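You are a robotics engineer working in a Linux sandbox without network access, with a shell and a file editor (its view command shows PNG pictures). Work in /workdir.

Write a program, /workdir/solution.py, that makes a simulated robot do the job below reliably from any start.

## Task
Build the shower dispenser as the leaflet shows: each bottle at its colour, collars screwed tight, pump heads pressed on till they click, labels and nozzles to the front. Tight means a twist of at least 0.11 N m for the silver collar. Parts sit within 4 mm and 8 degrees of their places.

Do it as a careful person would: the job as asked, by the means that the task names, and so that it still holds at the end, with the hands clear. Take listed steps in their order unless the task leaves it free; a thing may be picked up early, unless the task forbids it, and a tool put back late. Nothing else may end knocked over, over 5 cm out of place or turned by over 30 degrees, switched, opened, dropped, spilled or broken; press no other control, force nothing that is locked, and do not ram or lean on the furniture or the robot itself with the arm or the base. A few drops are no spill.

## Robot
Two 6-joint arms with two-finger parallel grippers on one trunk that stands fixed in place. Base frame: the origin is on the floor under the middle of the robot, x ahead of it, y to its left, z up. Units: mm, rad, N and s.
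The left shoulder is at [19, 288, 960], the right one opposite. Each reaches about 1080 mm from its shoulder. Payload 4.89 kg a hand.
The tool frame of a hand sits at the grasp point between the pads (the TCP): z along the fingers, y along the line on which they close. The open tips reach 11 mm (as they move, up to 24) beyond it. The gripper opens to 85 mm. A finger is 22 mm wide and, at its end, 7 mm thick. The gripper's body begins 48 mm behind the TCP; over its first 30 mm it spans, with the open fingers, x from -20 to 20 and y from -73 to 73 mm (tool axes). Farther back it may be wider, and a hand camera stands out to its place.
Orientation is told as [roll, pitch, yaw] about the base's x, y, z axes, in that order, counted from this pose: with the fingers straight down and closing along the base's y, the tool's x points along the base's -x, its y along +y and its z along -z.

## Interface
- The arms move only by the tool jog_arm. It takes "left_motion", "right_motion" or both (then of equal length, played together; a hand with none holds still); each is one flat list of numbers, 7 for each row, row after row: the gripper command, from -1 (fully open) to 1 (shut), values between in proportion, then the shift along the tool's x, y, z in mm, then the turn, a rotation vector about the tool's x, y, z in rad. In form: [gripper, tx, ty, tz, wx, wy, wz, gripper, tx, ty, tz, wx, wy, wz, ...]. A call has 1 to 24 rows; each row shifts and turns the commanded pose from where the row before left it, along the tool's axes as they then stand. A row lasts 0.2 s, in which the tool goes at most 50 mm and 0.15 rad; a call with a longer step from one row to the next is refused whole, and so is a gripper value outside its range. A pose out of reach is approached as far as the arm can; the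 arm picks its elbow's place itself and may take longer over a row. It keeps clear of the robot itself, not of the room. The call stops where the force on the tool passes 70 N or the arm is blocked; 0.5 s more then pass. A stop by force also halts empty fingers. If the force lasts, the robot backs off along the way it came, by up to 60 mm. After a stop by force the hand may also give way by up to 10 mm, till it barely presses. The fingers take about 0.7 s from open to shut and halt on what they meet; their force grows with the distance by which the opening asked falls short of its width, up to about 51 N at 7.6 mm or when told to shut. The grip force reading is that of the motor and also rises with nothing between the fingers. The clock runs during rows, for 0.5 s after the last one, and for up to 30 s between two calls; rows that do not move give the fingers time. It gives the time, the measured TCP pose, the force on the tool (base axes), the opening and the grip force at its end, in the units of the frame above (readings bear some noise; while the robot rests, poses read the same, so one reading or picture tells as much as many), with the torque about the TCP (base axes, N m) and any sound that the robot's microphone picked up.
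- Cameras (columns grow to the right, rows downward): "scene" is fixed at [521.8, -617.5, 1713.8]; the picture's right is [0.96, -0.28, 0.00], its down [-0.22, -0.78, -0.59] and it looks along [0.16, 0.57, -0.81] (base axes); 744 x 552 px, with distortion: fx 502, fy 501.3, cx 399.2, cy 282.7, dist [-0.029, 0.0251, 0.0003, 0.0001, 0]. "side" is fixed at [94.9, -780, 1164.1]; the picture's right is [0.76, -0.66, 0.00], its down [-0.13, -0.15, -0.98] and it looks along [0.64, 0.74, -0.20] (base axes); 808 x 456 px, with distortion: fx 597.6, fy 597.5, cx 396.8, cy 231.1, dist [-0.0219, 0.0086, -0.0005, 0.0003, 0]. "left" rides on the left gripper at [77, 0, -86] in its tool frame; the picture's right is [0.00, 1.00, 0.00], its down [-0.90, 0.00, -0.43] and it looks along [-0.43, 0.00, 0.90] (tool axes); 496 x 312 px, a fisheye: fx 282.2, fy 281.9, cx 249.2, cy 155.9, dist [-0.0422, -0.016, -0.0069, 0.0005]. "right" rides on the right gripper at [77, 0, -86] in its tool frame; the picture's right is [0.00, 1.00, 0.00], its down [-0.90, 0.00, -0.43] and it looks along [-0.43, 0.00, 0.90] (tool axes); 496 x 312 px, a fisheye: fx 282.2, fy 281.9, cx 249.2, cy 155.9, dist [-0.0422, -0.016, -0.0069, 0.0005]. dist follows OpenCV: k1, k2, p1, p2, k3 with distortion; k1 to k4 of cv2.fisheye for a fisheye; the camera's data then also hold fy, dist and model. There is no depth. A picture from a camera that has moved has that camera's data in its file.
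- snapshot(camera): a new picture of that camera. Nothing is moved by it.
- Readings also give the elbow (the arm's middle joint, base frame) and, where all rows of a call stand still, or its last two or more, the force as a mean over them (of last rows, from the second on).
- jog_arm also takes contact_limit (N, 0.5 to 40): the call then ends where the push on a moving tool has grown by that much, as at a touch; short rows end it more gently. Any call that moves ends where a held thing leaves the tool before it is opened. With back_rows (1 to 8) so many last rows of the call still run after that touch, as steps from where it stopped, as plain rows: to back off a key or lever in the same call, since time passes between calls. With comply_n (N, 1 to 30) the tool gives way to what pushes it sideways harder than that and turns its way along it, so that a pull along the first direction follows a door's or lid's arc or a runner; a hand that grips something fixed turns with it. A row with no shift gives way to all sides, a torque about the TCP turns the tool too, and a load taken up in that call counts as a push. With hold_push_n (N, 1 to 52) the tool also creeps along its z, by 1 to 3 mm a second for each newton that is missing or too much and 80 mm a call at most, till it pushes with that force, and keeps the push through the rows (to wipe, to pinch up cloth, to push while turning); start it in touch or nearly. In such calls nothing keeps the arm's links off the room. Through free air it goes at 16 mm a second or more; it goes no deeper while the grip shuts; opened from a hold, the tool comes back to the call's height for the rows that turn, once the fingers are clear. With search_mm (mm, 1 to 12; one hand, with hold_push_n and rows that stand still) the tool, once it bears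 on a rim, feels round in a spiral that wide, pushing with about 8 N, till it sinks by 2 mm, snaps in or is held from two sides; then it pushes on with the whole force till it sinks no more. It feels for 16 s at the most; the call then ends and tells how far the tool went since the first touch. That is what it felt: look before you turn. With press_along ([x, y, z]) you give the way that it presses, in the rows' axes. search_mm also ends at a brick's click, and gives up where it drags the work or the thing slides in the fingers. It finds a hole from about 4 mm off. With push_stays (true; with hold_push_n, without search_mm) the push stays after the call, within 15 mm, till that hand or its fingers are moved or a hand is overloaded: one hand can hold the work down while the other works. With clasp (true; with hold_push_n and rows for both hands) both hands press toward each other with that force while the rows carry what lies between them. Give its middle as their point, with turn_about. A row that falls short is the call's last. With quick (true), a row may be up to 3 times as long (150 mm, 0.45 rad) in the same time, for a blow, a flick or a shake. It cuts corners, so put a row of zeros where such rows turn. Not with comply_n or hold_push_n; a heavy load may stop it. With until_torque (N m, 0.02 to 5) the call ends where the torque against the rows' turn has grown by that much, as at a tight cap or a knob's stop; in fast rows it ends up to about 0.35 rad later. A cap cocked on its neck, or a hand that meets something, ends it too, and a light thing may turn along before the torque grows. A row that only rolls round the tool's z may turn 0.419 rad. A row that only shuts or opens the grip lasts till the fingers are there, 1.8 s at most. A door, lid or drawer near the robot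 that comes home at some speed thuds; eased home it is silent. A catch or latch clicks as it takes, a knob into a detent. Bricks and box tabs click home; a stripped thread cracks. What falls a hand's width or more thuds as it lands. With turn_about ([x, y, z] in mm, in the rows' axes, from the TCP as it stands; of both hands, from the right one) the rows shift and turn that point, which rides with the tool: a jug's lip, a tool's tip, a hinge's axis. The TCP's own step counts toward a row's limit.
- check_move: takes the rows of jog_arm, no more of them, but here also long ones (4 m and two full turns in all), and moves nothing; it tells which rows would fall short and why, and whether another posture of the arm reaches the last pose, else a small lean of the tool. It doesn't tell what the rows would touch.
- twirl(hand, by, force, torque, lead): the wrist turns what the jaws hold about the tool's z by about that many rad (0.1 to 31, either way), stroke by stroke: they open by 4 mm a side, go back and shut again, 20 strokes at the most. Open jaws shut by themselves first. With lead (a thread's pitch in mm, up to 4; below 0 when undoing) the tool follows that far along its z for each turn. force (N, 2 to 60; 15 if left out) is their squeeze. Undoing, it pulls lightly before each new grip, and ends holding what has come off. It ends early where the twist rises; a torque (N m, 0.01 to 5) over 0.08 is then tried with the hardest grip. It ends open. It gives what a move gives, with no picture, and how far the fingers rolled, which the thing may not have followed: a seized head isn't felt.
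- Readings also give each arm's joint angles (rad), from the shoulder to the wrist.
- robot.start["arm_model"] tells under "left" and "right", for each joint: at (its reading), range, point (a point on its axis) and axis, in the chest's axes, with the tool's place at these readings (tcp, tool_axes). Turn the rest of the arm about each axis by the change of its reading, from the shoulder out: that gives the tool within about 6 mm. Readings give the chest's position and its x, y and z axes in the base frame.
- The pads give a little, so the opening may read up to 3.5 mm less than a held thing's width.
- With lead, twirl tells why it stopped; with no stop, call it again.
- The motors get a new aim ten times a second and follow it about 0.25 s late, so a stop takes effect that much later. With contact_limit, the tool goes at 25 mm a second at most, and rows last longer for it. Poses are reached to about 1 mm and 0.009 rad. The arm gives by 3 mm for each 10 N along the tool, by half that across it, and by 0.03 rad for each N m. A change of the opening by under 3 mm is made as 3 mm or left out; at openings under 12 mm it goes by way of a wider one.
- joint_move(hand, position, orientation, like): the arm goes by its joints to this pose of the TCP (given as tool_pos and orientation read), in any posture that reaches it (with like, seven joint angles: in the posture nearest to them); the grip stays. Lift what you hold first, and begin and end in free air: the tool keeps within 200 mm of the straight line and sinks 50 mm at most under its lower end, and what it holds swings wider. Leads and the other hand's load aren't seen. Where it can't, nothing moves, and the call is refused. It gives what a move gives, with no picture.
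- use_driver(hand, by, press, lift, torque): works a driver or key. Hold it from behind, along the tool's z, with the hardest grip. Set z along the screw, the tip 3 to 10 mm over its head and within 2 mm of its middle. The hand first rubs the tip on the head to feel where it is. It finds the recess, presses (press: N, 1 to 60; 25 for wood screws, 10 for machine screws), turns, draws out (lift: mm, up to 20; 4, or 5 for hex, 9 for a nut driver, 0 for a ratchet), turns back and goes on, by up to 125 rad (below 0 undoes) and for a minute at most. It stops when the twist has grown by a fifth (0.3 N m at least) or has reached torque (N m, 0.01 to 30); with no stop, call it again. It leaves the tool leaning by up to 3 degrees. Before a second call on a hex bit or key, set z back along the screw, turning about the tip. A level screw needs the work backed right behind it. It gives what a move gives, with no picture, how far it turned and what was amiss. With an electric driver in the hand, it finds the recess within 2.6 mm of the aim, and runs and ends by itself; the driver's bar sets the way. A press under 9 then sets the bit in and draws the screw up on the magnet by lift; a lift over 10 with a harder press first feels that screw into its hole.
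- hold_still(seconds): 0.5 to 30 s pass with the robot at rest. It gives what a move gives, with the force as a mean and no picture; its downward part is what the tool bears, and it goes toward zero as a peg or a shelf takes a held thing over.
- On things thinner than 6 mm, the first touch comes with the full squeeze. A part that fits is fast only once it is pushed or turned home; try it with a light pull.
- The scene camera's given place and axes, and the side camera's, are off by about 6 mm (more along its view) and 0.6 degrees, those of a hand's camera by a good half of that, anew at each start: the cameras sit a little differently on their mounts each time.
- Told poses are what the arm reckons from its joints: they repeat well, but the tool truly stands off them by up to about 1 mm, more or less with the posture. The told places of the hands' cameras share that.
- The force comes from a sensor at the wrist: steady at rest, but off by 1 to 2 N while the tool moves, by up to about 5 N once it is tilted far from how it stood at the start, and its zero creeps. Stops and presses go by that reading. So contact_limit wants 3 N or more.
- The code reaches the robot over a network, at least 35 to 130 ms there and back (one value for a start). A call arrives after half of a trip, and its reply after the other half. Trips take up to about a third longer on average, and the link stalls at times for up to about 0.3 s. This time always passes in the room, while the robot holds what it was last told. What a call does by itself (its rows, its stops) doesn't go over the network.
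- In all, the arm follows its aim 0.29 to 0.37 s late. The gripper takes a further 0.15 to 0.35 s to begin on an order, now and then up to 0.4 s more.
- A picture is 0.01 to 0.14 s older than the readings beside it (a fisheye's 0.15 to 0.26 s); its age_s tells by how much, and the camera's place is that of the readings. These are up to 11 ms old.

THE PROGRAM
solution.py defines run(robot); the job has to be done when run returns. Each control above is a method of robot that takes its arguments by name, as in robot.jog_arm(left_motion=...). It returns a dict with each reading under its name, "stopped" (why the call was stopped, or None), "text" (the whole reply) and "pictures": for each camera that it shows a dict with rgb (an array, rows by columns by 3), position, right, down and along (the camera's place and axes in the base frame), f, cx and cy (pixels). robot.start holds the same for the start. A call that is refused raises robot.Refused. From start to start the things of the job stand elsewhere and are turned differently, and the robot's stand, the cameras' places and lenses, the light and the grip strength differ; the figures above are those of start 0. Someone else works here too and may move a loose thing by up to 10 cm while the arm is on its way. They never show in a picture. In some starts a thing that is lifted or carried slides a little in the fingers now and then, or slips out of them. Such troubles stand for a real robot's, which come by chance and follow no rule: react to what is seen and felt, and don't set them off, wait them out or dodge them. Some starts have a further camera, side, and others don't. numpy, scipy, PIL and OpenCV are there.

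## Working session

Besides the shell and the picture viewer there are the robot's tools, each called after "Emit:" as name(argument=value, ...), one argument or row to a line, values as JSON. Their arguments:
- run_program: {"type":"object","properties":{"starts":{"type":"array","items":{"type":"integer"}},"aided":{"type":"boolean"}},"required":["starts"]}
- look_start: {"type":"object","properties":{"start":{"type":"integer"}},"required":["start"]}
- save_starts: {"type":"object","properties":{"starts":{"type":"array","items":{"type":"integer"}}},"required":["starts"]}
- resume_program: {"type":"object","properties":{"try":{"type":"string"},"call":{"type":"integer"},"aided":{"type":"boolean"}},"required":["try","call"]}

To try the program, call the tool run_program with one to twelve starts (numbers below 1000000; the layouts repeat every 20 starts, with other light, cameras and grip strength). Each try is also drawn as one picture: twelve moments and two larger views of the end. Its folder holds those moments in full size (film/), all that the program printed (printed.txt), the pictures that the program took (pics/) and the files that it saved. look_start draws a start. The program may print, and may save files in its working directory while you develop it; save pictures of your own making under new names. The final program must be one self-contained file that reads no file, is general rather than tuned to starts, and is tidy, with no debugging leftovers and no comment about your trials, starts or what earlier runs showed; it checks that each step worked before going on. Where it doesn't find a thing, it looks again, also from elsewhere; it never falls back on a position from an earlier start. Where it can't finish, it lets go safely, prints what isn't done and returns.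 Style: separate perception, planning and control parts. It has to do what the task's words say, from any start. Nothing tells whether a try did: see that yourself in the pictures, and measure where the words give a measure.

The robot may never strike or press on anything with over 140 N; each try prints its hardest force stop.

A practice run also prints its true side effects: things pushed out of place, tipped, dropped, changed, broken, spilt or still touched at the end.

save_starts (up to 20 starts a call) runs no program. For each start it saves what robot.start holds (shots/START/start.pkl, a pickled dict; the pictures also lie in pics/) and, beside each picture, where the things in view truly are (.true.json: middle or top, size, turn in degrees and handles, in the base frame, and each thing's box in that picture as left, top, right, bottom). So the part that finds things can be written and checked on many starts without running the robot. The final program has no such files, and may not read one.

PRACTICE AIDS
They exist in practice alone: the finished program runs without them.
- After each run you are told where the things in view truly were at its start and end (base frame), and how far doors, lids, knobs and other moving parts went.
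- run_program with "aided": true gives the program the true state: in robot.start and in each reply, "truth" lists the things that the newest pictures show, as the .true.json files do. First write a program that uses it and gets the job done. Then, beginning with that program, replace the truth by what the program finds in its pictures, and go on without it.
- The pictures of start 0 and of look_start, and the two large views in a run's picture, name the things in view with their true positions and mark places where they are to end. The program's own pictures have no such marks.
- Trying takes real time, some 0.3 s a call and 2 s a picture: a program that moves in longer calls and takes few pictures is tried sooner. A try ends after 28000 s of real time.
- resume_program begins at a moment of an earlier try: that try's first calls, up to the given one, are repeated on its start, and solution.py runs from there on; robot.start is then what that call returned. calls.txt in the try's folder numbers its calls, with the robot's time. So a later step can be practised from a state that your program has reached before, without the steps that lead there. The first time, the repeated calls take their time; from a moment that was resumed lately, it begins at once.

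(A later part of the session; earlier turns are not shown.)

```bash
cd /workdir && cat src/3_planning.py
```

```text
# ======================================================================================
# Perception: what is believed to be where
# ======================================================================================

class Part:
    """A thing and its believed pose, which rides with its carrier: a board, the caddy or a hand."""

    def __init__(self, kind, local, carrier=None, marks=None):
        self.kind, self.local, self.carrier, self.marks = kind, local, carrier, marks or kind.marks

    @property
    def pose(self):
        return self.carrier.pose @ self.local if self.carrier else self.local

    def put(self, pose, carrier=None):
        self.local, self.carrier = inverse(carrier.pose) @ pose if carrier else pose, carrier

    @property
    def middle(self):
        return middle(self.kind, self.pose)


class Scene:
    """The counter and the parts on it."""
    FOUND, STILL_THERE = 0.6, 0.42  # the support that a fit needs: anywhere, and at a known place

    def __init__(self):
        self.counter, self.caddy = None, None
        self.boards, self.parts = [], []
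        self.misses = []  # tool poses at which a grasp came to nothing

    def loose(self, kind):
        """The parts of a kind that are neither held nor built in."""
        return [part for part in self.parts if part.kind is kind and (part.carrier is None or part.carrier in self.boards)]

    def standing(self, but=None):
        """All that has a body and is not in a hand."""
        return [part for part in self.boards + self.parts
                if part is not but and part.kind.solids and (part.carrier is None or isinstance(part.carrier, Part))]

    def blockers(self, pose, but=None):
        """What may hide a thing at this pose."""
        return [(part.kind.solids, part.pose) for part in self.standing(but) if apart(part.pose, pose) < 130]

    def obstacles(self, but=None):
        return np.vstack([skin(part.kind, part.pose) for part in self.standing(but)] + [np.zeros((1, 3))])

    def surface(self, points):
        """The height of the board or the counter under each point."""
        on_board = np.any([np.all(np.abs(place(inverse(board.pose), points)[..., :2]) < (135, 85), axis=-1)
                           for board in self.boards], axis=0)
        return self.counter + BOARD_HEIGHT * on_board

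    def in_work_area(self, point):
        """Tells whether a point lies over the strip of the counter on which the boards stand."""
        first, second = (board.pose[:3, 3] for board in self.boards)
        return abs(np.cross(unit(first - second), point - first)[2]) < 140

    def passing_height(self, start, goal, radius):
        """The top of all that stands within radius of the straight way between two points."""
        points, way = self.obstacles(), (goal - start)[:2]
        share = np.clip((points[:, :2] - start[:2]) @ way / (way @ way + 1e-9), 0, 1)
        near = np.linalg.norm(points[:, :2] - start[:2] - share[:, None] * way, axis=1) < radius
        return points[near, 2].max(initial=self.counter + BOARD_HEIGHT)

    def taken_up(self, kind, pose):
        """Tells whether a known part already fills the room that this one would need."""
        points = skin(kind, pose)
        return any(np.mean(gap_to(part.kind.solids, part.pose, points) < 0) > 0.15
                   or gap_to(kind.solids, pose, part.middle[None]).min() < 3
                   for part in self.standing() if part not in self.boards)

    def refit(self, views, part, marks=None, free=SLIDES_AND_TURNS, reach=4.0):
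        return fit_marks(views, marks or part.marks, part.pose, free, reach, self.blockers(part.pose, part))

    def sight_seated(self, views, part):
        """The part's pose, if the views show it at its place in the caddy; else None."""
        kind, expected = part.kind, part.pose
        if kind is PLATE:
            fit, needed = self.refit(views, part, kind.marks, freedoms([3 * EX, 3 * EY, 3 * EZ], [0.05 * EX, 0.05 * EZ])), 0.64
        elif kind.period == 0:
            fit, needed = self.refit(views, part, kind.top, SLIDES), self.FOUND if kind is COLLAR else self.STILL_THERE
        else:
            fit, needed = self.refit(views, part, kind.marks), 0.5 if kind is HEAD else self.STILL_THERE
        if kind is HEAD and fit.support < 0.68:
            turned = [fit_marks(views, kind.marks, expected @ upright(0, 0, 0, k * np.pi / 9)) for k in range(1, 18)]
            fit = max([fit] + turned, key=lambda fit: fit.support)
        near = apart(fit.pose, expected) < 4.5 and abs(fit.pose[2, 3] - expected[2, 3]) < 6
        return fit.pose if near and fit.support > needed and not (kind is PUMP and neck_shows(views[-1], expected)) else None

    def sight_upright(self, views, kind, centre, count, half=(140, 190)):
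        """Adds the parts of a kind, up to count, that the views show standing on a board near centre."""
        free = freedoms([10 * EX, 10 * EY, 8 * EZ], [0.3 * EZ]) if kind is PLATE else SLIDES_AND_TURNS
        rest, fits, added = upright(0, 0, self.counter + BOARD_HEIGHT), [], []
        for pose in rough_places(views, kind.marks, rest, kind.period, centre, half, count + 2):
            pose = at_height(pose, self.surface(pose[:3, 3]) + RAIL_HEIGHT / 2 * (kind is PLATE))
            fits.append(fit_marks(views, kind.marks, pose, free, 6.0, self.blockers(pose)))
        for fit in sorted(fits, key=lambda fit: -fit.support):
            if fit.support > self.FOUND and fit.edges > 60 and len(added) < count and not self.taken_up(kind, fit.pose):
                added.append(Part(kind, fit.pose))
                self.parts.append(added[-1])
        return added

    def sight_stray(self, views, kind, centre, half, count):
        """The likeliest unknown parts of a kind near centre, however they lie; they are not added."""
        found = []
        for look in [Look(0 * EX, kind.period, kind.marks)] * bool(kind.marks) + list(kind.strays):
            for pose in self._rough_strays(views, kind, look, centre, half, count + 2):
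                fit = self._fit_stray(views, kind, look, pose)
                if fit.support > self.FOUND and fit.edges > 90 and not self.taken_up(kind, fit.pose):
                    found.append((fit.support - 0.1 * (tilt(fit.pose) > 1) * (kind is COLLAR),
                                  Part(kind, fit.pose, marks=look.marks)))
        parts = []
        for _, part in sorted(found, key=lambda entry: -entry[0]):
            if all(np.linalg.norm(part.middle - other.middle) > 25 for other in parts):
                parts.append(part)
        return parts[:count]

    def _rough_strays(self, views, kind, look, centre, half, count):
        rest, poses = frame(turn=look.turn), []
        rest = shifted(rest, -middle(kind, rest))
        for level in (self.counter, self.counter + BOARD_HEIGHT):
            for pose in rough_places(views, look.marks, resting(kind, rest, level), look.period, centre, half, count,
                                     self.counter if kind is COLLAR else None):
                pose = resting(kind, pose, self.surface(middle(kind, pose)))
                if self.in_work_area(middle(kind, pose)) and all(apart(pose, other) > 6 for other in poses):
                    poses.append(pose)
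        return poses

    def _fit_stray(self, views, kind, look, pose):
        """Fits all of a part's pose; what then stands about upright is fitted as standing so."""
        blockers = self.blockers(pose)
        free = freedoms([10 * EX, 10 * EY, 3 * EZ], [0.3 * EZ, 0.06 * EX, 0.06 * EY], middle(kind, np.eye(4)))
        for reach in (8.0, 3.0):
            fit = fit_marks(views, look.marks, pose, free, reach, blockers)
            pose = fit.pose
        if tilt(pose) < 0.17 and kind is not PLATE:
            pose = at_height(levelled(pose), self.surface(pose[:3, 3]))
            return max(fit, fit_marks(views, look.marks, pose, blockers=blockers),
                       key=lambda fit: fit.support + 0.12 * (tilt(fit.pose) < 1e-6))
        return fit


# ======================================================================================
# Planning: reach and ways
# ======================================================================================

class Reach:
    """What an arm can get to, with its elbow up."""
    ARM, AHEAD, ASIDE, TOOL, ROLL = 817.0, 100.0, 134.0, 242.0, 3.05

    def __init__(self, start, side):
        shoulder = start["arm_model"][side]["point"][0]
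        self.base = np.array(start["chest position"]) + np.array(shoulder) @ np.array(start["chest axes"])
        self.outward = np.sign(shoulder[1])

    def swing(self, tool):
        """The heading of the arm's plane."""
        wrist = place(tool, -self.TOOL * EZ) - self.base
        return np.arctan2(wrist[1], wrist[0]) + np.arcsin(self.outward * self.ASIDE / max(np.hypot(*wrist[:2]), 150))

    def _wrist(self, tool):
        """Where the forearm ends, and the direction in which the wrist goes on from there."""
        across = place(upright(0, 0, 0, self.swing(tool)), EY)
        ahead = unit(np.cross(tool[:3, 2], across))
        return place(tool, -self.TOOL * EZ) + self.outward * self.ASIDE * across - self.AHEAD * ahead, ahead

    def spare(self, tool):
        """By how much the arm is longer than it needs to be."""
        return self.ARM - np.linalg.norm(self._wrist(tool)[0] - self.base)

    def lowest_joint(self, tool):
        return min(self._wrist(tool)[0][2], place(tool, -self.TOOL * EZ)[2])

    def roll(self, tool):
        """How far the last joint stands from its middle, anticlockwise as seen from behind the hand."""
        ahead = self._wrist(tool)[1]
        return np.arctan2(-ahead @ tool[:3, 1], -ahead @ tool[:3, 0])

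    def covers(self, tool):
        return self.spare(tool) > 3 and abs(self.roll(tool)) < self.ROLL - 0.1

    def pulled_in(self, tool):
        """The pose, drawn toward the shoulder as far as it must be to be reached with ease."""
        inward = unit((self.base - tool[:3, 3]) * (1, 1, 0))
        return next((pose for pose in (shifted(tool, d * inward) for d in range(0, 400, 3)) if self.spare(pose) > 8), tool)


def straight_way(start, goal, reach, step, turn=0.14):
    """Evenly spaced tool poses up to goal, turning the way that the wrist allows."""
    ends = []
    for pose in (start, goal):
        yaw, *leans = Rotation.from_matrix((pose @ FINGERS_DOWN)[:3, :3]).as_euler("ZXY")
        middle_yaw = yaw - reach.roll(pose)
        ends.append(np.r_[pose[:3, 3], wrap(middle_yaw) + reach.roll(pose), leans])
    change = ends[1] - ends[0]
    count = int(max(np.linalg.norm(change[:3]) / step, np.linalg.norm(change[3:]) / turn)) + 1
    return [frame(at[:3], Rotation.from_euler("ZXY", at[3:]).as_rotvec()) @ FINGERS_DOWN
            for at in np.linspace(*ends, count + 1)[1:-1]] + [goal]


def viewpoint(point, height, yaw, back=40.0, pitch=0.0):
    """A tool pose whose camera looks on a point from the side opposite to the heading yaw."""
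    return tool_pose((point[0] - back * np.cos(yaw), point[1] - back * np.sin(yaw), height), yaw, pitch)


def plan_work_place(scene, bottle_reach, pump_reach):
    """A pose for the caddy between the boards, facing the robot, where both arms can do their share."""
    first, second = (board.pose[:3, 3] for board in scene.boards)
    between, play = (first + second) / 2, max(np.linalg.norm(first - second) / 2 - 250, 0)

    def merit(pose):
        spares = [reach.spare(pose @ tool_pose((end, 0, height)))
                  for reach, height in ((bottle_reach, 215), (pump_reach, 245)) for end in (-PITCH, PITCH)]
        return min(*spares, 25) - 0.1 * np.linalg.norm(pose[:2, 3] - between[:2] + (20, 0))

    return max((upright(between[0] - ahead, between[1] + aside, scene.counter, -np.pi / 2)
                for ahead in range(20, 75, 5) for aside in np.linspace(-play, play, 9)), key=merit)


# ======================================================================================
# Planning: grasps
# ======================================================================================

# pose: the part's, turned as suits its symmetry. grip: the tool in the part's frame. held: the part in
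# the tool's frame, once it is gripped. stopover: where it is to be set down first, if it can't go
# to its seat in this grip.
Grasp = namedtuple("Grasp", "pose grip held width opening cost stopover", defaults=[None])


class GraspPlanner:
    """Plans how an arm takes one part and brings it to its seat."""
    HOVER, STEEPEST_LEAN = 55.0, 0.97
    CRAMPED = 30.0  # the cost above which a stopover is the better way

    def __init__(self, scene, reach, part, seat):
        self.scene, self.reach, self.part, self.kind, self.seat = scene, reach, part, part.kind, seat
        self.obstacles = scene.obstacles(part)
        self.board = max(scene.boards, key=lambda board: reach.outward * board.pose[1, 3])

    def plan(self):
        direct = self.direct()
        if direct and direct.cost < self.CRAMPED or not self.kind.pinches or self.part.carrier:
            return direct
        return self.by_pinch() or direct

    @classmethod
    def hover(cls, part, tool):
        """The pose behind a grasp from which the hand takes its last look."""
        return backed(tool, (skin(part.kind, part.pose)[:, 2].max() + cls.HOVER - tool[2, 3]) / np.cos(lean(tool)))

    def clearance(self, tool, opening):
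        """The gap between the hand at this pose and all but the part."""
        near = self.obstacles[np.linalg.norm(self.obstacles - tool[:3, 3], axis=1) < 300]
        return gap_to(finger_solids(int(round(opening))) + PALM, tool, near).min(initial=99)

    def floor_gap(self, tool, opening):
        """The height of the hand over what lies under it; its body counts as a little lower than it is."""
        fingers, palm = (place(tool, np.vstack([solid.points for solid in solids]))
                         for solids in (finger_solids(int(round(opening))), PALM))
        points = np.vstack([fingers, palm[::4] - 7 * EZ])
        return np.min(points[:, 2] - self.scene.surface(points))

    def allowed(self, tool):
        """Tells whether the arm gets there with its wrist up, and away from what stands behind and beside the work."""
        wrist, boards = place(tool, -self.reach.TOOL * EZ), np.array([board.pose[:2, 3] for board in self.scene.boards])
        near, far = np.minimum(boards.min(0) - (0, 150), tool[:2, 3]), np.maximum(boards.max(0) + (40, 150), tool[:2, 3])
        inside = wrist[0] < far[0] + 25 and (near[1] - 25 < wrist[1] < far[1] + 25 or wrist[0] < near[0] - 130)
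        return inside and self.reach.covers(tool) and self.reach.lowest_joint(tool) > self.scene.counter + 85

    def pick_cost(self, tool, width):
        """The cost of going in at this pose, and the opening to do it with."""
        if not self.allowed(tool):
            return np.inf, None
        missed = sum(apart(tool, miss) < 12 and np.linalg.norm(turn_between(tool, miss)) < 0.3 for miss in self.scene.misses)
        options = []
        for gap in (9.0, 4.5):
            opening = min(width + 2 * gap, FULLY_OPEN)
            if self.clearance(self.hover(self.part, tool), opening) > 3:
                tightness = max(6 - self.clearance(tool, opening), 0)
                options.append((3 * tightness + 15 * (tightness > 6) + 2 * (gap < 9) + 20 * missed, opening))
        return min(options, default=(np.inf, None))

    def direct(self):
        """The best grasp from above, for a part that stands as it is to stand at its seat."""
        kind, part, grasps = self.kind, self.part, []
        if tilt(part.pose) > (0.5 if kind is PLATE else 0.02):
            return None
        spins = np.arange(12) * np.pi / 6 - heading(part.pose) if kind.period == 0 else [0, np.pi] if kind is PLATE else [0]
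        for spin, (turn, cost) in product(spins, kind.grips):
            pose, grip = part.pose @ upright(0, 0, 0, spin), tool_pose((0, 0, kind.hold + tip_reach(kind.width)), turn)
            grip = backed(grip, max(1 - self.floor_gap(pose @ grip, kind.width), 0))
            tools = pose @ grip, self.seat @ grip
            if self.reach.covers(tools[1]):
                pick_cost, opening = self.pick_cost(tools[0], kind.width)
                backward = sum(4 * max(abs(heading(tool)) - 1.7, 0) + 0.2 * abs(heading(tool)) for tool in tools)
                turning = 0.5 * abs(heading(tools[0]) - heading(tools[1]))
                grasps.append(Grasp(pose, grip, inverse(grip), kind.width, opening, cost + pick_cost + backward + turning))
        return min((grasp for grasp in grasps if grasp.cost < np.inf), key=lambda grasp: grasp.cost, default=None)

    def by_pinch(self):
        """The best grasp that brings a fallen or hemmed-in part nearer to standing upright and free."""
        options = [option for pinch in self.kind.pinches for option in self.tippings(pinch)]
        for grasp, pitch, target in sorted(options, key=lambda option: option[0].cost)[:24]:
            planned = self.into_neck(grasp) if self.kind is PUMP and target == 0 else self.stop_over(grasp, pitch)
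            if planned:
                return planned
        return None

    def closing_headings(self, pinch):
        """Tool headings at which the pads meet two opposite sides of the part."""
        axis = self.part.pose[:3, 2]
        if not pinch.lines:
            return np.arctan2(axis[1], axis[0]) + np.arange(0, 2 * np.pi, np.pi if abs(axis[2]) < 0.85 else np.pi / 6)
        lines = [self.part.pose[:3, :3] @ line for line in pinch.lines]
        return [np.arctan2(line[1], line[0]) + turn for line in lines if abs(line[2]) < 0.72 for turn in (-np.pi / 2, np.pi / 2)]

    def holds(self, pinch, yaw, pitch):
        """Tool poses at which the pads cover the pinch point, each with a cost for how barely they do."""
        aimed, points = tool_pose(place(self.part.pose, pinch.point), yaw, pitch), skin(self.kind, self.part.pose)
        for depth, aside in product((9, 6, 3.5, 2), (0, -4, 4, -7, 7, -9, 9)):
            tool = aimed @ frame((aside, 0, depth - tip_reach(pinch.width)))
            if self.floor_gap(tool, pinch.width) > 0.8 and gap_to(finger_solids(int(pinch.width + 14)) + PALM, tool, points).min() > 0.5:
                yield 16 / min(depth, 11 - abs(aside)) + 0.1 * abs(aside), tool

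    def tippings(self, pinch):
        """Ways to take the part with a leaning tool and tip it: the grasp, the tool's pitch after, the part's tilt after."""
        pose = self.part.pose
        for yaw, pitch in product(self.closing_headings(pinch), (0, -0.35, 0.35, -0.62, 0.62, -0.8, 0.8, -0.95, 0.95)):
            leaning = np.arctan2(pose[:2, 2] @ (np.cos(yaw), np.sin(yaw)), pose[2, 2])
            targets = [(target, pitch + wrap(leaning - target)) for target in (0, -np.pi / 2, np.pi / 2, np.pi)]
            targets = [(target, after) for target, after in targets if abs(after) < self.STEEPEST_LEAN]
            holds = list(self.holds(pinch, yaw, pitch))
            for target, after in targets * bool(holds):
                cost, tool = min(((cost + self.sag(tool, pinch, after, target), tool) for cost, tool in holds),
                                 key=lambda hold: hold[0])
                pick_cost, opening = self.pick_cost(tool, pinch.width)
                held = squeezed(pinch, inverse(tool) @ pose)
                cost += pick_cost + 30 * abs(target) + 4 * (pitch ** 2 + after ** 2)
                if cost < np.inf:
                    cost += self.CRAMPED + 25 * np.linalg.norm(turn_between(tool @ held, pose))
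                    yield Grasp(pose, inverse(pose) @ tool, held, pinch.width, opening, cost), after, target

    def sag(self, tool, pinch, pitch, target):
        """Tells against a hold that leaves the fingers lower than the part once it is tipped."""
        if self.kind is PUMP and target == 0:
            return 0.0
        tipped = tool_pose((0, 0, 0), 0, pitch)
        tips = place(tipped, finger_solids(int(pinch.width))[0].points)[:, 2].min()
        return 2 * max(skin(self.kind, tipped @ inverse(tool) @ self.part.pose)[:, 2].min() + 1 - tips, 0)

    def into_neck(self, grasp):
        """Turns a pump's frame about its axis so that the leaning hand has room at the seat, with its camera on top."""
        def cost(spin):
            tool = self.seat @ spin @ inverse(grasp.held)
            fits = self.allowed(tool) and self.reach.covers(shifted(tool, 105 * EZ)) and tool[2, 0] > -0.1
            room = min(self.clearance(backed(tool, 4), grasp.opening), 4) if fits else -np.inf
            return -room - tool[0, 2] if room > 1 else np.inf

        spin = min((upright(0, 0, 0, k * np.pi / 12) for k in range(24)), key=cost)
        if cost(spin) == np.inf:
            return None
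        return grasp._replace(pose=grasp.pose @ inverse(spin), grip=spin @ grasp.grip, held=grasp.held @ inverse(spin))

    def stop_over(self, grasp, pitch):
        """Adds the freest place on the arm's board to a grasp; a part that lies there has its top toward the robot."""
        spots = []
        for x, y in product(range(-100, 101, 20), range(-60, 41, 20)):
            spot = place(self.board.pose, (x, y, BOARD_HEIGHT))
            room = np.linalg.norm(self.obstacles[:, :2] - spot[:2], axis=1).min()
            spots.append((0.05 * abs(x) + 0.1 * abs(y + 25) - min(room, 50), spot))
        best, lowest = None, np.inf
        for (cost, spot), yaw in product(sorted(spots, key=lambda entry: entry[0])[:16], np.arange(-8, 8) * np.pi / 8):
            pose = tool_pose((0, 0, 0), yaw, pitch) @ grasp.held
            pose = resting(self.kind, shifted(pose, spot - middle(self.kind, pose)), spot[2])
            tool = pose @ inverse(grasp.held)
            cost += 25 * pose[0, 2] - 10 * tool[0, 2] + 2 * abs(self.reach.roll(tool))
            on_board = np.mean(self.scene.surface(skin(self.kind, pose)) > self.scene.counter) > 0.9
            if cost < lowest and on_board and self.allowed(tool) and self.floor_gap(tool, grasp.width) > -6:
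                room = min(self.clearance(tool, grasp.opening), gap_to(self.kind.solids, pose, self.obstacles).min())
                if room > 3 and cost + max(12 - room, 0) < lowest:
                    best, lowest = grasp._replace(stopover=pose), cost + max(12 - room, 0)
        return best
```

```bash
cd /workdir && cat src/4_control.py
```

```text
# ======================================================================================
# Control: one arm
# ======================================================================================

class Upset(Trouble):
    """A step has to be begun anew."""


class Lost(Upset):
    """The part in work is not where it was believed to be."""


class Arm:
    """Moves one arm and keeps its latest readings."""
    ROWS_PER_CALL, ROLL_RANGE = 24, 2.8

    def __init__(self, robot, side):
        self.robot, self.side = robot, side
        self.command, self.held, self.held_width, self.clicked = -1.0, None, 0.0, False
        self._read(robot.start)
        self.reach = Reach(robot.start, side)
        self.camera = Camera(robot.start["pictures"][side], self.pose)

    def _read(self, reply):
        roll_pitch_yaw = Rotation.from_euler("xyz", reply[self.side + "_orientation"])
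        self.pose = frame(reply[self.side + "_tool_pos"], roll_pitch_yaw.as_rotvec()) @ FINGERS_DOWN
        self.opening = reply[self.side + "_grip_width"]
        self.force, self.moment = (np.array(reply[self.side + name]) for name in ("_wrist_force", "_moment"))
        self.stopped = reply["stopped"]
        self.clicked |= any(sound in str(reply.get("heard")) for sound in ("snap", "click"))

    def play(self, steps, **options):
        """Runs steps of a shift and a turn in the tool's axes; tells whether they were stopped."""
        for first in range(0, len(steps), self.ROWS_PER_CALL):
            rows = [float(value) for step in steps[first:first + self.ROWS_PER_CALL] for value in (self.command, *step)]
            self._read(self.robot.jog_arm(**{self.side + "_motion": rows}, **options))
            self._check_hold()
            if self.stopped:
                return True
        return False

    def _check_hold(self):
        if self.held and (self.opening < self.held_width - 7 or "left the tool" in str(self.stopped)):
            part, self.held = self.held, None
            part.put(part.pose)
            raise Lost(f"the {part.kind.name} slipped out of the fingers")

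    def _steps(self, poses):
        return [np.r_[(inverse(a) @ b)[:3, 3], turn_between(a, b)] for a, b in zip([self.pose] + poses, poses)]

    def move(self, *goals, step=40.0):
        """Goes through free air in straight lines, with a pause at each goal."""
        poses = []
        for start, goal in zip((self.pose,) + goals, goals):
            poses += straight_way(start, goal, self.reach, step) + [goal] * 2
        if self.play(self._steps(poses + poses[-1:])):
            raise Trouble(f"the {self.side} arm was stopped on its way: {self.stopped}")

    def travel(self, goal, height, step=40.0):
        """Goes to goal, crossing at the given height at least."""
        corners = [at_height(pose, height) for pose in (self.pose, goal) if pose[2, 3] < height - 1]
        self.move(*corners, goal, step=step)

    def approach(self, goal, beyond=0.0):
        """Goes slowly to goal and on downward by beyond; tells whether it met something."""
        way = goal[:3, 3] - self.pose[:3, 3]
        near, end = shifted(goal, -unit(way) * min(np.linalg.norm(way), 9)), shifted(goal, -beyond * EZ)
        poses = straight_way(self.pose, near, self.reach, 5.0) + straight_way(near, end, self.reach, 3.0)
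        return self.play(self._steps(poses + [end] * 2), contact_limit=6.0)

    def back_off(self, distance):
        self.move(backed(self.pose, distance), step=25.0)

    def press(self, force, travel):
        """Presses ahead, ever harder, till a click, the force or the travel is reached; then eases off."""
        start, unloaded, asked, gone = self.pose, self.force, 0.0, 0.0
        while not self.clicked and (unloaded - self.force) @ start[:3, 2] < force and gone < travel and asked - gone < 42:
            if self.play([(0, 0, 2.5, 0, 0, 0)]):
                return
            asked, gone = asked + 2.5, (inverse(start) @ self.pose)[2, 3]
        self.play([(0, 0, gone - asked, 0, 0, 0), np.zeros(6)])

    @property
    def roll_left(self):
        """How far the hand can still turn clockwise."""
        return self.reach.roll(self.pose) + self.ROLL_RANGE

    def roll(self, angle, rate=0.4, lead=0.0, **options):
        """Turns the hand clockwise, as seen from behind, going forward by lead for each turn."""
        count = int(abs(angle) / rate) + 1
        step = np.array([0, 0, lead / (2 * np.pi), 0, 0, 1]) * angle / count
        return self.play([step] * count + [np.zeros(6)] * 2, **options)

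    def set_opening(self, opening):
        command = float(np.clip(1 - 2 * opening / FULLY_OPEN, -1, 1))
        if command != self.command:
            self.command = command
            self.play([np.zeros(6)])

    def release(self):
        """Lets go of the held part, which then counts as lying where it is."""
        part, self.held = self.held, None
        part.put(part.pose)
        self.set_opening(self.opening + 14)

    def look(self):
        picture = self.robot.snapshot(camera=self.side)["pictures"][self.side]
        held = self.held and (self.held.kind.solids, self.held.pose)
        return View(self.camera, picture["rgb"], self.pose, self.opening, held)


# ======================================================================================
# Control: finding, taking and placing parts
# ======================================================================================

class Handling:
    """What either hand does with any part."""
    FREE_HEIGHT, LOOK_HEIGHT = 190.0, 230.0  # of the TCP over the counter
    PROBES = ((0, 0), (1.6, 0), (-1.6, 0), (0, 1.6), (0, -1.6), (3.2, 0), (-3.2, 0))  # across and along the closing line

    def __init__(self, scene):
        self.scene = scene

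    def go(self, arm, goal):
        """Travels over all that stands on the counter, or with a load over all that is in its way."""
        if arm.held:
            height = self.carrying_height(arm, goal)
            goal = at_height(goal, max(goal[2, 3], height))
        else:
            height = self.scene.counter + self.FREE_HEIGHT
        arm.travel(arm.reach.pulled_in(goal), height)

    def carrying_height(self, arm, goal):
        load = np.vstack([skin(arm.held.kind, arm.held.local), [(-12, 0, 24), (12, 0, 24)]])
        points = np.vstack([load @ tool[:3, :3].T for tool in (arm.pose, goal)])
        radius = np.linalg.norm(points[:, :2], axis=1).max() + 15 + 100 * (max(lean(arm.pose), lean(goal)) > 0.2)
        return self.scene.passing_height(arm.pose[:3, 3], goal[:3, 3], radius) + 8 - points[:, 2].min()

    # ---- Looking ----

    def look_from(self, arm, poses):
        views = []
        for pose in poses:
            self.go(arm, pose)
            views.append(arm.look())
        return views

    def look_round(self, arm, point, yaws=(0.0, 0.9, -0.9), height=LOOK_HEIGHT):
        """Pictures of a place from several sides."""
        if not arm.held:
            arm.set_opening(FULLY_OPEN)
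        return self.look_from(arm, [viewpoint(point, self.scene.counter + height, yaw, height / 6) for yaw in yaws])

    def find(self, arm, kind, near):
        """Looks for one more loose part of a kind: near a point, then round there and all over the work."""
        scene = self.scene
        ring = [near + offset for offset in ((-70, 0, 0), (0, 170, 0), (0, -170, 0))]
        for centre in [near] + ring + [part.pose[:3, 3] for part in scene.boards + [scene.caddy]]:
            if arm.reach.spare(viewpoint(centre, scene.counter + self.LOOK_HEIGHT, 0)) > -100:
                for candidate in scene.sight_stray(self.look_round(arm, centre), kind, centre, (130, 170), 2):
                    part = self.examine(arm, kind, candidate.middle)
                    if part:
                        return part
        return None

    def examine(self, arm, kind, point):
        """Looks closely for a part of a kind at a point; adds it to the scene if it is there."""
        scene = self.scene
        top = max(scene.passing_height(point, point, 100), scene.counter + (110 if kind.width > 35 else 60))
        views = self.look_round(arm, point, (1.2, 0.0, -1.2), top + 45 - scene.counter)
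        for part in scene.sight_stray(views, kind, point, (20, 20), 1):
            scene.parts.append(part)
            if kind in BOTTLES.values() and tilt(part.pose) < 0.02:
                self.find_label(arm, part, views)
            return part
        return None

    def find_label(self, arm, bottle, views):
        """Turns the bottle's frame so that its label is its front, looking from more sides as needed."""
        for yaw in (1.9, -1.9, 1.3, -1.3, None):
            faced = face_label(views, bottle.kind, bottle.pose, self.scene.blockers(bottle.pose, bottle))
            if faced is not None:
                bottle.put(faced)
                return
            if yaw is not None:
                views = views + self.look_round(arm, bottle.pose[:3, 3], [yaw])

    def confirm(self, view, part):
        """Corrects the pose of a part that is still about where it was; tells whether it is."""
        fit = self.scene.refit([view], part)
        if fit.support > Scene.STILL_THERE:
            part.put(fit.pose, part.carrier)
        return fit.support > Scene.STILL_THERE

    def find_again(self, arm, part):
        """Finds the caddy or a board, with all that is on it, after it may have been moved."""
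        before, fits = part.pose, []
        for offset in ((0, 0, 0), (-80, 0, 0), (0, 90, 0), (0, -90, 0)):
            centre = before[:3, 3] + offset
            views = self.look_round(arm, centre)
            for pose in rough_places(views, part.marks, upright(0, 0, self.scene.counter), np.pi, centre, (130, 130), 3):
                part.put(pose @ upright(0, 0, 0, np.pi * (abs(wrap(heading(pose) - heading(before))) > np.pi / 2)))
                fits.append((self.scene.refit(views, part, reach=6.0), views))
            best, views = max(fits, key=lambda entry: entry[0].support)
            if best.support > Scene.FOUND:
                break
        if best.support < Scene.STILL_THERE:
            part.put(before)
            raise Trouble(f"the {part.kind.name} was not found again")
        part.put(best.pose)
        return views

    # ---- Taking and placing ----

    def take(self, arm, part, grasp):
        """Takes a part as planned, after a close look at it."""
        part.put(grasp.pose, part.carrier)
        arm.set_opening(grasp.opening)
        self.go(arm, GraspPlanner.hover(part, part.pose @ grasp.grip))
        if not self.confirm(arm.look(), part.carrier or part):
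            raise Lost(f"the {part.kind.name} is not where it was")
        tool = part.pose @ grasp.grip
        hover = GraspPlanner.hover(part, tool)
        arm.move(backed(hover, -15))
        blocked = arm.approach(tool) and arm.pose[2, 3] > tool[2, 3] + 2
        if not blocked and self.lies_between_fingers(arm, part):
            arm.set_opening(0)
            if -4.5 < arm.opening - grasp.width < 2:
                slip = (inverse(arm.pose) @ tool)[:3, 3] * (1, 0, 1)
                part.local, part.carrier = frame(slip) @ grasp.held, arm
                arm.held, arm.held_width = part, arm.opening
                return
            arm.set_opening(grasp.opening)
        self.scene.misses.append(tool)
        arm.move(hover)
        raise Lost(f"the {part.kind.name} could not be taken")

    def lies_between_fingers(self, arm, part):
        seen = part.carrier or part
        fit = self.scene.refit([arm.look()], seen)
        return fit.edges < 30 or fit.support > 0.3 and apart(fit.pose, seen.pose) < 4.5

    def check_grip(self, arm, view, doubted):
        """Corrects the held part's pose where the picture shows that it has slid."""
        part, (across, closing, along) = arm.held, arm.pose[:3, :3].T
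        pinch = place(inverse(part.pose), place(arm.pose, 16 * EZ))
        free = freedoms([2 * across, 3 * along], [0.08 * closing] + [0.4 * along] * (part.kind is HEAD), pinch)
        marks = {COLLAR.name: COLLAR.top, PUMP.name: PUMP.strays[0].marks}.get(part.kind.name, part.kind.marks)
        fit = fit_marks([view.unladen()], marks, part.pose, free, reach=6.0)
        slid = apart(fit.pose, part.pose)
        if doubted and fit.support > 0.5 and slid > 1.5 or fit.support > 0.65 and slid > 3 and part.kind is not PUMP:
            part.put(fit.pose, arm)
        elif fit.support > 0.6 and part.kind is HEAD:
            part.put(part.pose @ upright(0, 0, 0, wrap(heading(fit.pose) - heading(part.pose))), arm)

    @staticmethod
    def holding_at(arm, pose):
        """The tool pose that brings the held part to a pose."""
        return pose @ inverse(arm.held.local)

    def lower_into(self, arm, pose, slack):
        """Lowers the held part till it rests, probing round where it catches; tells whether it came to the pose."""
        aimed, height = self.holding_at(arm, pose), arm.pose[2, 3]
        for offset in self.PROBES:
            tool = shifted(aimed, place(upright(0, 0, 0, heading(aimed)), (*offset, 0)))
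            arm.move(*[at_height(arm.pose, height)] * any(offset), at_height(tool, height))
            touched = arm.approach(tool, beyond=8.0)
            above, height = arm.pose[2, 3] - tool[2, 3], arm.pose[2, 3] + 3
            if not touched or not slack < above < 32:
                return touched and above <= slack
        return False

    @staticmethod
    def let_go(arm):
        """Releases the held part and draws the fingers back till they are clear of it."""
        part = arm.held
        arm.release()
        arm.back_off(35 - place(inverse(arm.pose), skin(part.kind, part.pose))[:, 2].min())

    def set_down(self, arm, pose):
        """Sets the held part down on a free place."""
        tool = self.holding_at(arm, pose)
        self.go(arm, shifted(tool, 20 * EZ))
        if arm.pose[2, 3] > tool[2, 3] + 40 and arm.held.kind is not PUMP:
            arm.move(shifted(tool, 30 * EZ), step=25.0)
        arm.approach(tool, beyond=8.0)
        arm.back_off(1.5)
        self.let_go(arm)
```

```bash
cd /workdir && cat src/5_job.py
```

```text
# ======================================================================================
# The job, in the leaflet's order
# ======================================================================================

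# How a part goes in. landing: where it first rests, in the caddy's frame. below: the parts at which
# it is aimed. peek: the shift from which those can be seen past it. slack: how much higher it may
# come to rest. finish: what is done with it from there on.
Fitting = namedtuple("Fitting", "kind landing below peek slack finish")


class Job(Handling):
    """Builds the dispenser: one arm sets in the bottles and the plate, the other the rest."""
    ATTEMPTS = 9
    SEATED, TIGHT = 0.11, 0.185  # N m: at which a collar is felt to seat, and to which it is tightened
    GRIP_PRESS, TIP_PRESS = 21.0, 54.0  # N: the most with which a head is pressed in the grip, and by the finger tips

    def __init__(self, robot):
        super().__init__(Scene())
        self.arms = [Arm(robot, side) for side in ("left", "right")]
        self.bottle_arm = self.pump_arm = self.bottle_board = self.pump_board = self.taken_from = None
        self.survey_views, self.colours, self.stacks = [], [], {pocket: [] for pocket in range(3)}

    def steps(self):
        return [("surveying the counter", self.survey), ("setting out the caddy", self.set_out_caddy),
                ("the bottles", self.fit_bottles), ("the lock plate", self.fit_plate), ("the pumps", self.fit_pumps),
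                ("the collars", self.fit_collars), ("the pump heads", self.fit_heads)]

    @staticmethod
    def park(arm):
        arm.travel(tool_pose((480, arm.reach.base[1], 1150)), min(arm.pose[2, 3] + 160, 1060))

    def finish(self):
        """Sets down what is still held and takes both hands away."""
        for arm in self.arms:
            if arm.held:
                self.set_down(arm, self.taken_from)
            self.park(arm)

    # ---- Survey ----

    def survey(self):
        """Finds the boards, calibrates the hand cameras and shares the work out between the arms."""
        scene = self.scene
        views = {arm: self.survey_side(arm) for arm in self.arms}
        between = np.mean([board.pose[:3, 3] for board in scene.boards], axis=0)
        scene.counter = between[2]
        scene.counter = np.mean([self.calibrate_camera(arm, views[arm], between) for arm in self.arms])
        for arm, board in zip(self.arms, scene.boards):
            board.put(at_height(board.pose, scene.counter))
            board.put(scene.refit(views[arm], board, reach=9.0).pose)
        bottles = [sum(len(scene.sight_upright(views[arm], kind, board.pose[:3, 3], 1)) for kind in BOTTLES.values())
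                   for arm, board in zip(self.arms, scene.boards)]
        order = 1 if bottles[0] >= bottles[1] else -1
        (self.bottle_arm, self.pump_arm), (self.bottle_board, self.pump_board) = self.arms[::order], scene.boards[::order]
        self.bottle_board.kind, self.pump_board.kind = BOTTLE_BOARD, PUMP_BOARD
        scene.parts += [Part(PUMP, upright(x, HOLDER_ROW, PUMP_IN_HOLDER), self.pump_board) for x in BOARD_COLUMNS]
        scene.caddy = Part(CADDY, upright(*between[:2], scene.counter))
        self.survey_views = sum(views.values(), [])

    def survey_side(self, arm):
        views, side = [], arm.reach.outward
        for x, y in ((560, 330), (560, 170), (680, 300), (440, 300), (560, 520)):
            arm.travel(arm.reach.pulled_in(tool_pose((x, side * y, 1130))), 1100)
            views.append(arm.look())
            board = None if len(views) < 2 else find_board(views, (650, side * 330), (220, 260), range(760, 940, 25))
            if board is not None:
                self.scene.boards.append(Part(BOARD, board))
                self.park(arm)
                return views
        raise Trouble(f"no board was found on the {arm.side}")

    def calibrate_camera(self, arm, views, between):
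        """Adds pictures of the bare counter from several sides to views; gives the counter's height."""
        for offset in ((-20, 0, 0), (-60, 0, 0)):
            spot = arm.reach.pulled_in(tool_pose(between + offset + 215 * EZ))[:3, 3]
            views += self.look_from(arm, [viewpoint(spot, between[2] + height, yaw, back, pitch) for height, yaw, back, pitch
                                          in ((212, 0, 0, 0), (190, 1.5, 0, 0), (190, 0, 90, 0.6), (190, -1.5, 0, 0))])
            counter = calibrate(views, spot, between[2])
            if counter is not None:
                self.park(arm)
                return counter
        raise Trouble(f"the {arm.side} camera could not be calibrated")

    # ---- The caddy ----

    def set_out_caddy(self):
        """Stands the caddy between the boards with its tags toward the robot, and reads them."""
        scene, caddy, views = self.scene, self.scene.caddy, self.survey_views
        work_place = plan_work_place(scene, self.bottle_arm.reach, self.pump_arm.reach)
        guesses = rough_places(views, CADDY.marks, upright(0, 0, scene.counter), np.pi, caddy.pose[:3, 3], (160, 200), 3)
        fit = max((fit_marks(views, CADDY.marks, guess, reach=6.0) for guess in guesses), key=lambda fit: fit.support)
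        arm = max(self.arms, key=lambda arm: arm.reach.spare(tool_pose(fit.pose[:3, 3])))
        scene.parts.append(caddy)
        if fit.support > Scene.FOUND:
            caddy.put(fit.pose)
        else:
            views = self.find_again(arm, caddy)
        for _ in range(self.ATTEMPTS):
            self.colours = self.face_tags(views)
            handy = apart(caddy.pose, work_place) < 15 and abs(wrap(heading(caddy.pose) - heading(work_place))) < 0.12
            if handy and self.colours:
                self.park(arm)
                return
            try:
                arm = self.move_caddy(arm, work_place)
                views = self.look_from(arm, [viewpoint(work_place[:3, 3], scene.counter + 170, 0, 60, 0.3)])
                if not self.confirm(views[0], caddy):
                    raise Lost("the caddy is not where it was put")
            except Upset as upset:
                print(f"Looking again: {upset}.")
                views = self.find_again(arm, caddy)
        raise Trouble("the caddy could not be set out with its tags in view")

    def face_tags(self, views):
        """Makes the caddy's front the side with the tags, or else the side that is turned away."""
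        caddy = self.scene.caddy
        for side in sorted((caddy.pose @ upright(0, 0, 0, turn) for turn in (0, np.pi)), key=lambda pose: -pose[0, 1]):
            caddy.put(side)
            colours = read_tags(views, side)
            if colours:
                return colours
        return None

    def move_caddy(self, arm, goal):
        """Carries the caddy low to the goal, where there is room to turn it; gives the arm that did."""
        caddy = self.scene.caddy
        grasp = GraspPlanner(self.scene, arm.reach, caddy, goal).plan()
        if grasp is None:
            self.park(arm)
            arm = next(other for other in self.arms if other is not arm)
            grasp = self.plan_grasp(arm, caddy, goal)
        self.taken_from = caddy.pose
        self.take(arm, caddy, grasp)
        tool = self.holding_at(arm, goal)
        height = tool[2, 3] + 35
        arm.travel(at_height(shifted(arm.pose, (tool - arm.pose)[:3, 3]), height), height, step=25.0)
        arm.move(at_height(tool, height))
        arm.approach(tool, beyond=8.0)
        self.let_go(arm)
        caddy.put(at_height(levelled(caddy.pose), self.scene.counter))
        return arm

    # ---- Building a part in ----

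    @staticmethod
    def seat(pocket, height):
        """A pose in the caddy's frame."""
        return upright((pocket - 1) * PITCH, 0, POCKET_FLOOR + height)

    def plan_grasp(self, arm, part, goal):
        grasp = GraspPlanner(self.scene, arm.reach, part, goal).plan()
        if grasp is None:
            raise Trouble(f"the {part.kind.name} or its place can't be got at")
        return grasp

    def effort(self, arm, part, landing):
        caddy = self.scene.caddy.pose
        grasp = GraspPlanner(self.scene, arm.reach, part, caddy @ landing).direct()
        return (100 if grasp is None else grasp.cost) + 0.05 * apart(part.pose, caddy)

    def choose(self, arm, fitting):
        """The loose part of the kind that is the handiest; it is looked for if none is known."""
        board = self.bottle_board if arm is self.bottle_arm else self.pump_board
        if not self.scene.loose(fitting.kind) and not self.find(arm, fitting.kind, board.pose[:3, 3]):
            raise Trouble(f"no {fitting.kind.name} was found")
        return min(self.scene.loose(fitting.kind), key=lambda part: self.effort(arm, part, fitting.landing))

    def build_in(self, arm, fitting):
        """Brings a loose part to its landing and finishes it there; starts anew after an upset."""
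        part = None
        for _ in range(self.ATTEMPTS):
            part = part or self.choose(arm, fitting)
            try:
                if part.carrier is self.scene.caddy or self.bring(arm, part, fitting):
                    fitting.finish(arm, part, fitting)
                    return part
                part = self.look_afresh(arm, part)
            except Upset as upset:
                print(f"Starting anew: {upset}.")
                part = self.recover(arm, part, fitting, isinstance(upset, Lost))
        raise Trouble(f"a {fitting.kind.name} could not be built in")

    def bring(self, arm, part, fitting):
        """Takes a part to its landing and keeps hold of it; False if it had to be set down on the way."""
        caddy = self.scene.caddy
        grasp, self.taken_from = self.plan_grasp(arm, part, caddy.pose @ fitting.landing), part.pose
        self.take(arm, part, grasp)
        if grasp.stopover is not None:
            print(f"Setting the {part.kind.name} down to take it anew.")
            self.set_down(arm, grasp.stopover)
            return False
        for attempt in range(3):
            if self.lower_into(arm, self.aim(arm, fitting, attempt > 0), fitting.slack):
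                return True
            print(f"The {part.kind.name} did not go home.")
            arm.move(at_height(arm.pose, self.carrying_height(arm, arm.pose)), step=20.0)
            self.find_again(arm, caddy)
        raise Upset(f"the {part.kind.name} would not go home")

    def aim(self, arm, fitting, doubted):
        """Brings the held part near its landing and looks; gives where the landing lies on the parts below."""
        caddy, landing = self.scene.caddy, fitting.landing
        for looks_left in (2, 1, 0):
            over = self.holding_at(arm, caddy.pose @ landing)
            over = at_height(over, self.carrying_height(arm, over))
            self.go(arm, shifted(over, caddy.pose[:3, :3] @ fitting.peek))
            view = arm.look()
            if self.confirm(view, caddy) and self.refine(view, fitting.below) or not looks_left:
                break
            self.find_again(arm, caddy)
        self.check_grip(arm, view, doubted)
        centre = np.mean([part.local[:3, 3] for part in fitting.below] or [landing[:3, 3]], axis=0)
        return caddy.pose @ shifted(landing, (centre - landing[:3, 3]) * (1, 1, 0))

    def refine(self, view, parts):
        """Corrects the places of built-in parts by their tops; tells whether those in view were there."""
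        fits = [self.scene.refit([view], part, part.kind.top, freedoms([1.5 * EX, 1.5 * EY]), reach=2.5) for part in parts]
        for part, fit in zip(parts, fits):
            if fit.support > 0.5:
                part.put(fit.pose, self.scene.caddy)
        return max((fit.support for fit in fits if fit.edges), default=1) > 0.5

    def leave(self, arm, part, seat):
        """Lets go of a part that is now one with the caddy."""
        if arm.held:
            self.let_go(arm)
        part.local, part.carrier, part.marks = seat, self.scene.caddy, part.kind.marks

    def inspect(self, arm, part):
        """Looks, from more sides if need be, whether a part is at its place in the caddy; gives the views if so."""
        scene, views = self.scene, []
        side = heading(scene.caddy.pose) if part.kind is HEAD else 0.0
        for turn in (0.0, 0.8, -0.8):
            views += self.look_from(arm, [viewpoint(part.pose[:3, 3], scene.counter + 200, side + turn, 0)])
            if not self.confirm(views[-1], scene.caddy) or turn < 0:
                views = self.find_again(arm, scene.caddy) + views[-1:]
            pose = scene.sight_seated(views, part)
            if pose is not None:
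                part.put(pose, scene.caddy)
                return views
        return None

    def verify(self, arm, part):
        """Makes sure that a part has stayed at its place in the caddy; gives the views that show it."""
        views = self.inspect(arm, part)
        if not views:
            part.put(part.pose)
            raise Lost(f"the {part.kind.name} is not at its seat")
        return views

    # ---- Recovering ----

    def recover(self, arm, part, fitting, lost):
        """Frees the hand and gives the part as it now lies; None if it is not to be found."""
        scene = self.scene
        if arm.held:
            self.set_down(arm, self.taken_from)
            if part.kind is not PUMP or tilt(self.taken_from) > 0.02:
                return self.look_afresh(arm, part)
            part.put(self.taken_from, self.pump_board)
        elif lost and not (self.in_holder(arm, part) if part.carrier else self.has_landed(arm, part, fitting.landing)):
            scene.parts.remove(part)
            return self.find(arm, part.kind, part.middle)
        return part

    def look_afresh(self, arm, part):
        self.scene.parts.remove(part)
        return self.examine(arm, part.kind, part.middle) or self.find(arm, part.kind, part.middle)

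    def in_holder(self, arm, pump):
        """Finds the pump's board again; tells whether the pump is worth another try in its holder."""
        self.find_again(arm, pump.carrier)
        return sum(apart(miss, pump.pose) < 6 for miss in self.scene.misses) < 2

    def has_landed(self, arm, part, landing):
        """Tells whether a part that was lost near its landing has dropped on to it."""
        lost_at = part.pose
        if apart(lost_at, self.scene.caddy.pose @ landing) < 45:
            self.leave(arm, part, landing)
            if self.inspect(arm, part):
                part.put(part.pose, None if part.kind is COLLAR else part.carrier)
                return True
        part.put(lost_at)
        return False

    # ---- Bottles and plate ----

    def fit_bottles(self):
        arm, scene, centre = self.bottle_arm, self.scene, self.bottle_board.pose[:3, 3]
        views = self.look_round(arm, place(self.bottle_board.pose, 20 * EY))
        scene.parts = [part for part in scene.parts if part.kind not in BOTTLES.values()]
        bottles = [part for kind in BOTTLES.values() for part in scene.sight_upright(views, kind, centre, 1)]
        scene.sight_upright(views, PLATE, centre, 1)
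        for bottle in bottles:
            self.find_label(arm, bottle, views)
        waiting = {pocket: Fitting(BOTTLES[colour], self.seat(pocket, 0), [], (0, 0, 0), 14, self.finish_bottle)
                   for pocket, colour in enumerate(self.colours)}
        while waiting:
            pocket = min(waiting, key=lambda pocket: min(
                [self.effort(arm, part, self.seat(pocket, 0)) for part in scene.loose(waiting[pocket].kind)], default=0))
            self.stacks[pocket].append(self.build_in(arm, waiting.pop(pocket)))

    def finish_bottle(self, arm, bottle, fitting):
        self.leave(arm, bottle, fitting.landing)
        views, front = self.verify(arm, bottle), bottle.pose
        self.find_label(arm, bottle, views)
        if abs(wrap(heading(bottle.pose) - heading(front))) > 0.1:
            raise Upset(f"the label of the {bottle.kind.name} is not at the front")
        bottle.put(front, self.scene.caddy)

    def fit_plate(self):
        bottles = [stack[0] for stack in self.stacks.values()]
        self.build_in(self.bottle_arm, Fitting(PLATE, self.seat(1, SHOULDER), bottles, (0, -70, 10), 6, self.finish_plate))
        self.park(self.bottle_arm)

    def finish_plate(self, arm, plate, fitting):
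        self.leave(arm, plate, fitting.landing)
        self.verify(arm, plate)
        plate.local = fitting.landing

    # ---- Pumps, collars and heads ----

    def top_each_bottle(self, kind, height, peek, slack, finish):
        """Builds a part in on each bottle, the farthest first, which leaves the hand most room."""
        for pocket in sorted(self.stacks, key=lambda pocket: -apart(self.stacks[pocket][0].pose, self.pump_board.pose)):
            stack = self.stacks[pocket]
            stack.append(self.build_in(self.pump_arm, Fitting(kind, self.seat(pocket, height), stack[-1:], peek, slack, finish)))

    def fit_pumps(self):
        centre = self.pump_board.pose[:3, 3]
        views = self.look_round(self.pump_arm, centre)
        self.confirm(views[0], self.pump_board)
        for kind in (COLLAR, HEAD):
            self.scene.sight_upright(views, kind, centre, 3)
        self.top_each_bottle(PUMP, NECK_TOP - PUMP_FLANGE, (0, 0, 0), 10, self.finish_pump)

    def finish_pump(self, arm, pump, fitting):
        self.leave(arm, pump, centred_on(fitting.landing, fitting.below[0].local))
        self.verify(arm, pump)

    def fit_collars(self):
        self.top_each_bottle(COLLAR, COLLAR_SEAT + COLLAR_TRAVEL, (0, 15, 18), 5, self.finish_collar)

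    def finish_collar(self, arm, collar, fitting):
        pump = fitting.below[0]
        self.screw_tight(arm, pump.pose)
        self.leave(arm, collar, centred_on(shifted(fitting.landing, -COLLAR_TRAVEL * EZ), pump.local))

    def screw_tight(self, arm, axis):
        """Screws the held collar down stroke by stroke, slowly near its seat, and tightens it."""
        turned, unloaded = 0.0, arm.moment[2]
        while turned < THREAD_ANGLE + 9:
            free_run = THREAD_ANGLE - 0.6 - turned
            fast = free_run > 0.1
            if arm.roll_left < (0.5 if fast else 1.7) or apart(arm.pose, axis) > 2.2:
                unloaded = self.regrip(arm, axis)
            before = arm.roll_left
            seated = arm.roll(min(before, free_run if fast else 1.2), 0.3 if fast else 0.06, THREAD_LEAD,
                              until_torque=self.SEATED)
            tight = seated and self.tighten(arm, unloaded)
            turned += before - arm.roll_left
            if tight and turned < THREAD_ANGLE - 4:
                raise Trouble("a collar jammed before it was down")
            if tight:
                return
        raise Trouble("a collar did not get tight")

    def tighten(self, arm, unloaded):
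        """Turns on in small steps; tells whether the twist then grew to tight."""
        twists = [0.0]
        while arm.roll_left > 0 and len(twists) < 24:
            arm.roll(0.025)
            twists.append(arm.moment[2] - unloaded)
            if np.mean(twists[-2:]) > self.TIGHT or twists[-1] > 1.3 * self.TIGHT:
                return True
        return False

    @staticmethod
    def regrip(arm, axis):
        """Opens the fingers a little, winds the wrist back over the axis and takes hold again; gives the unloaded twist."""
        part, arm.held = arm.held, None
        arm.set_opening(part.kind.width + 10)
        unloaded = arm.moment[2]
        arm.roll(arm.roll_left - 2 * arm.ROLL_RANGE)
        if apart(arm.pose, axis) > 1.2:
            arm.move(centred_on(arm.pose, axis))
        unloaded = (unloaded + arm.moment[2]) / 2
        arm.set_opening(0)
        arm.held = part
        return unloaded

    def fit_heads(self):
        self.top_each_bottle(HEAD, HEAD_SEAT + HEAD_TRAVEL, (0, 15, 18), 7, self.finish_head)

    def finish_head(self, arm, head, fitting):
        """Presses a head on: in the grip as far as that holds, then with the finger tips."""
        arm.clicked = False
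        if arm.held:
            arm.press(self.GRIP_PRESS, HEAD_TRAVEL + 2)
        self.leave(arm, head, centred_on(shifted(fitting.landing, -HEAD_TRAVEL * EZ), fitting.below[0].local))
        if not (arm.clicked or self.press_from_above(arm, head) or self.press_from_above(arm, head)):
            self.verify(arm, head)
            raise Trouble("a pump head did not click home")
        self.true_up(arm, head)

    def press_from_above(self, arm, head):
        """Presses on a head's top with the shut fingers; tells whether it clicked or is right down."""
        home = head.pose @ tool_pose((0, 0, HEAD_HEIGHT + tip_reach(0)), np.pi / 2)
        self.go(arm, backed(home, HEAD_TRAVEL + 14))
        arm.set_opening(0)
        touched = arm.approach(home, beyond=3.0)
        if touched:
            arm.press(self.TIP_PRESS, HEAD_TRAVEL + 2)
        down = touched and abs(arm.pose[2, 3] - home[2, 3]) < 1.8
        arm.move(backed(home, HEAD_TRAVEL + 14), step=20.0)
        return arm.clicked or down

    def true_up(self, arm, head):
        """Looks where a seated head's nozzle points, and turns it to the front if it is off."""
        for _ in range(4):
            if not self.inspect(arm, head):
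                raise Trouble("a pump head can't be made out on its pump")
            if abs(heading(head.local)) < 0.07:
                return
            print("Turning a nozzle to the front.")
            grips = [head.pose @ tool_pose((0, 0, HEAD.hold + tip_reach(HEAD.width)), side * np.pi / 2) for side in (1, -1)]
            tool = min(grips, key=lambda tool: abs(arm.reach.roll(tool) - heading(head.local) / 2))
            arm.set_opening(HEAD.width + 14)
            self.go(arm, backed(tool, 35))
            arm.approach(tool)
            arm.set_opening(0)
            arm.roll(heading(head.local), 0.1, until_torque=0.25)
            arm.set_opening(HEAD.width + 14)
            arm.back_off(45)
            head.local = upright(*head.local[:3, 3])
        raise Trouble("a nozzle could not be turned to the front")


def run(robot):
    job = Job(robot)
    steps = job.steps()
    try:
        while steps:
            steps[0][1]()
            steps.pop(0)
        print("The dispenser is built.")
    except (Trouble, robot.Refused) as trouble:
        print(f"Stopped: {trouble}. Not done: {', '.join(name for name, _ in steps)}.")
    try:
        job.finish()
    except (Trouble, robot.Refused) as trouble:
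        print(f"The hands could not be taken clear: {trouble}.")
```

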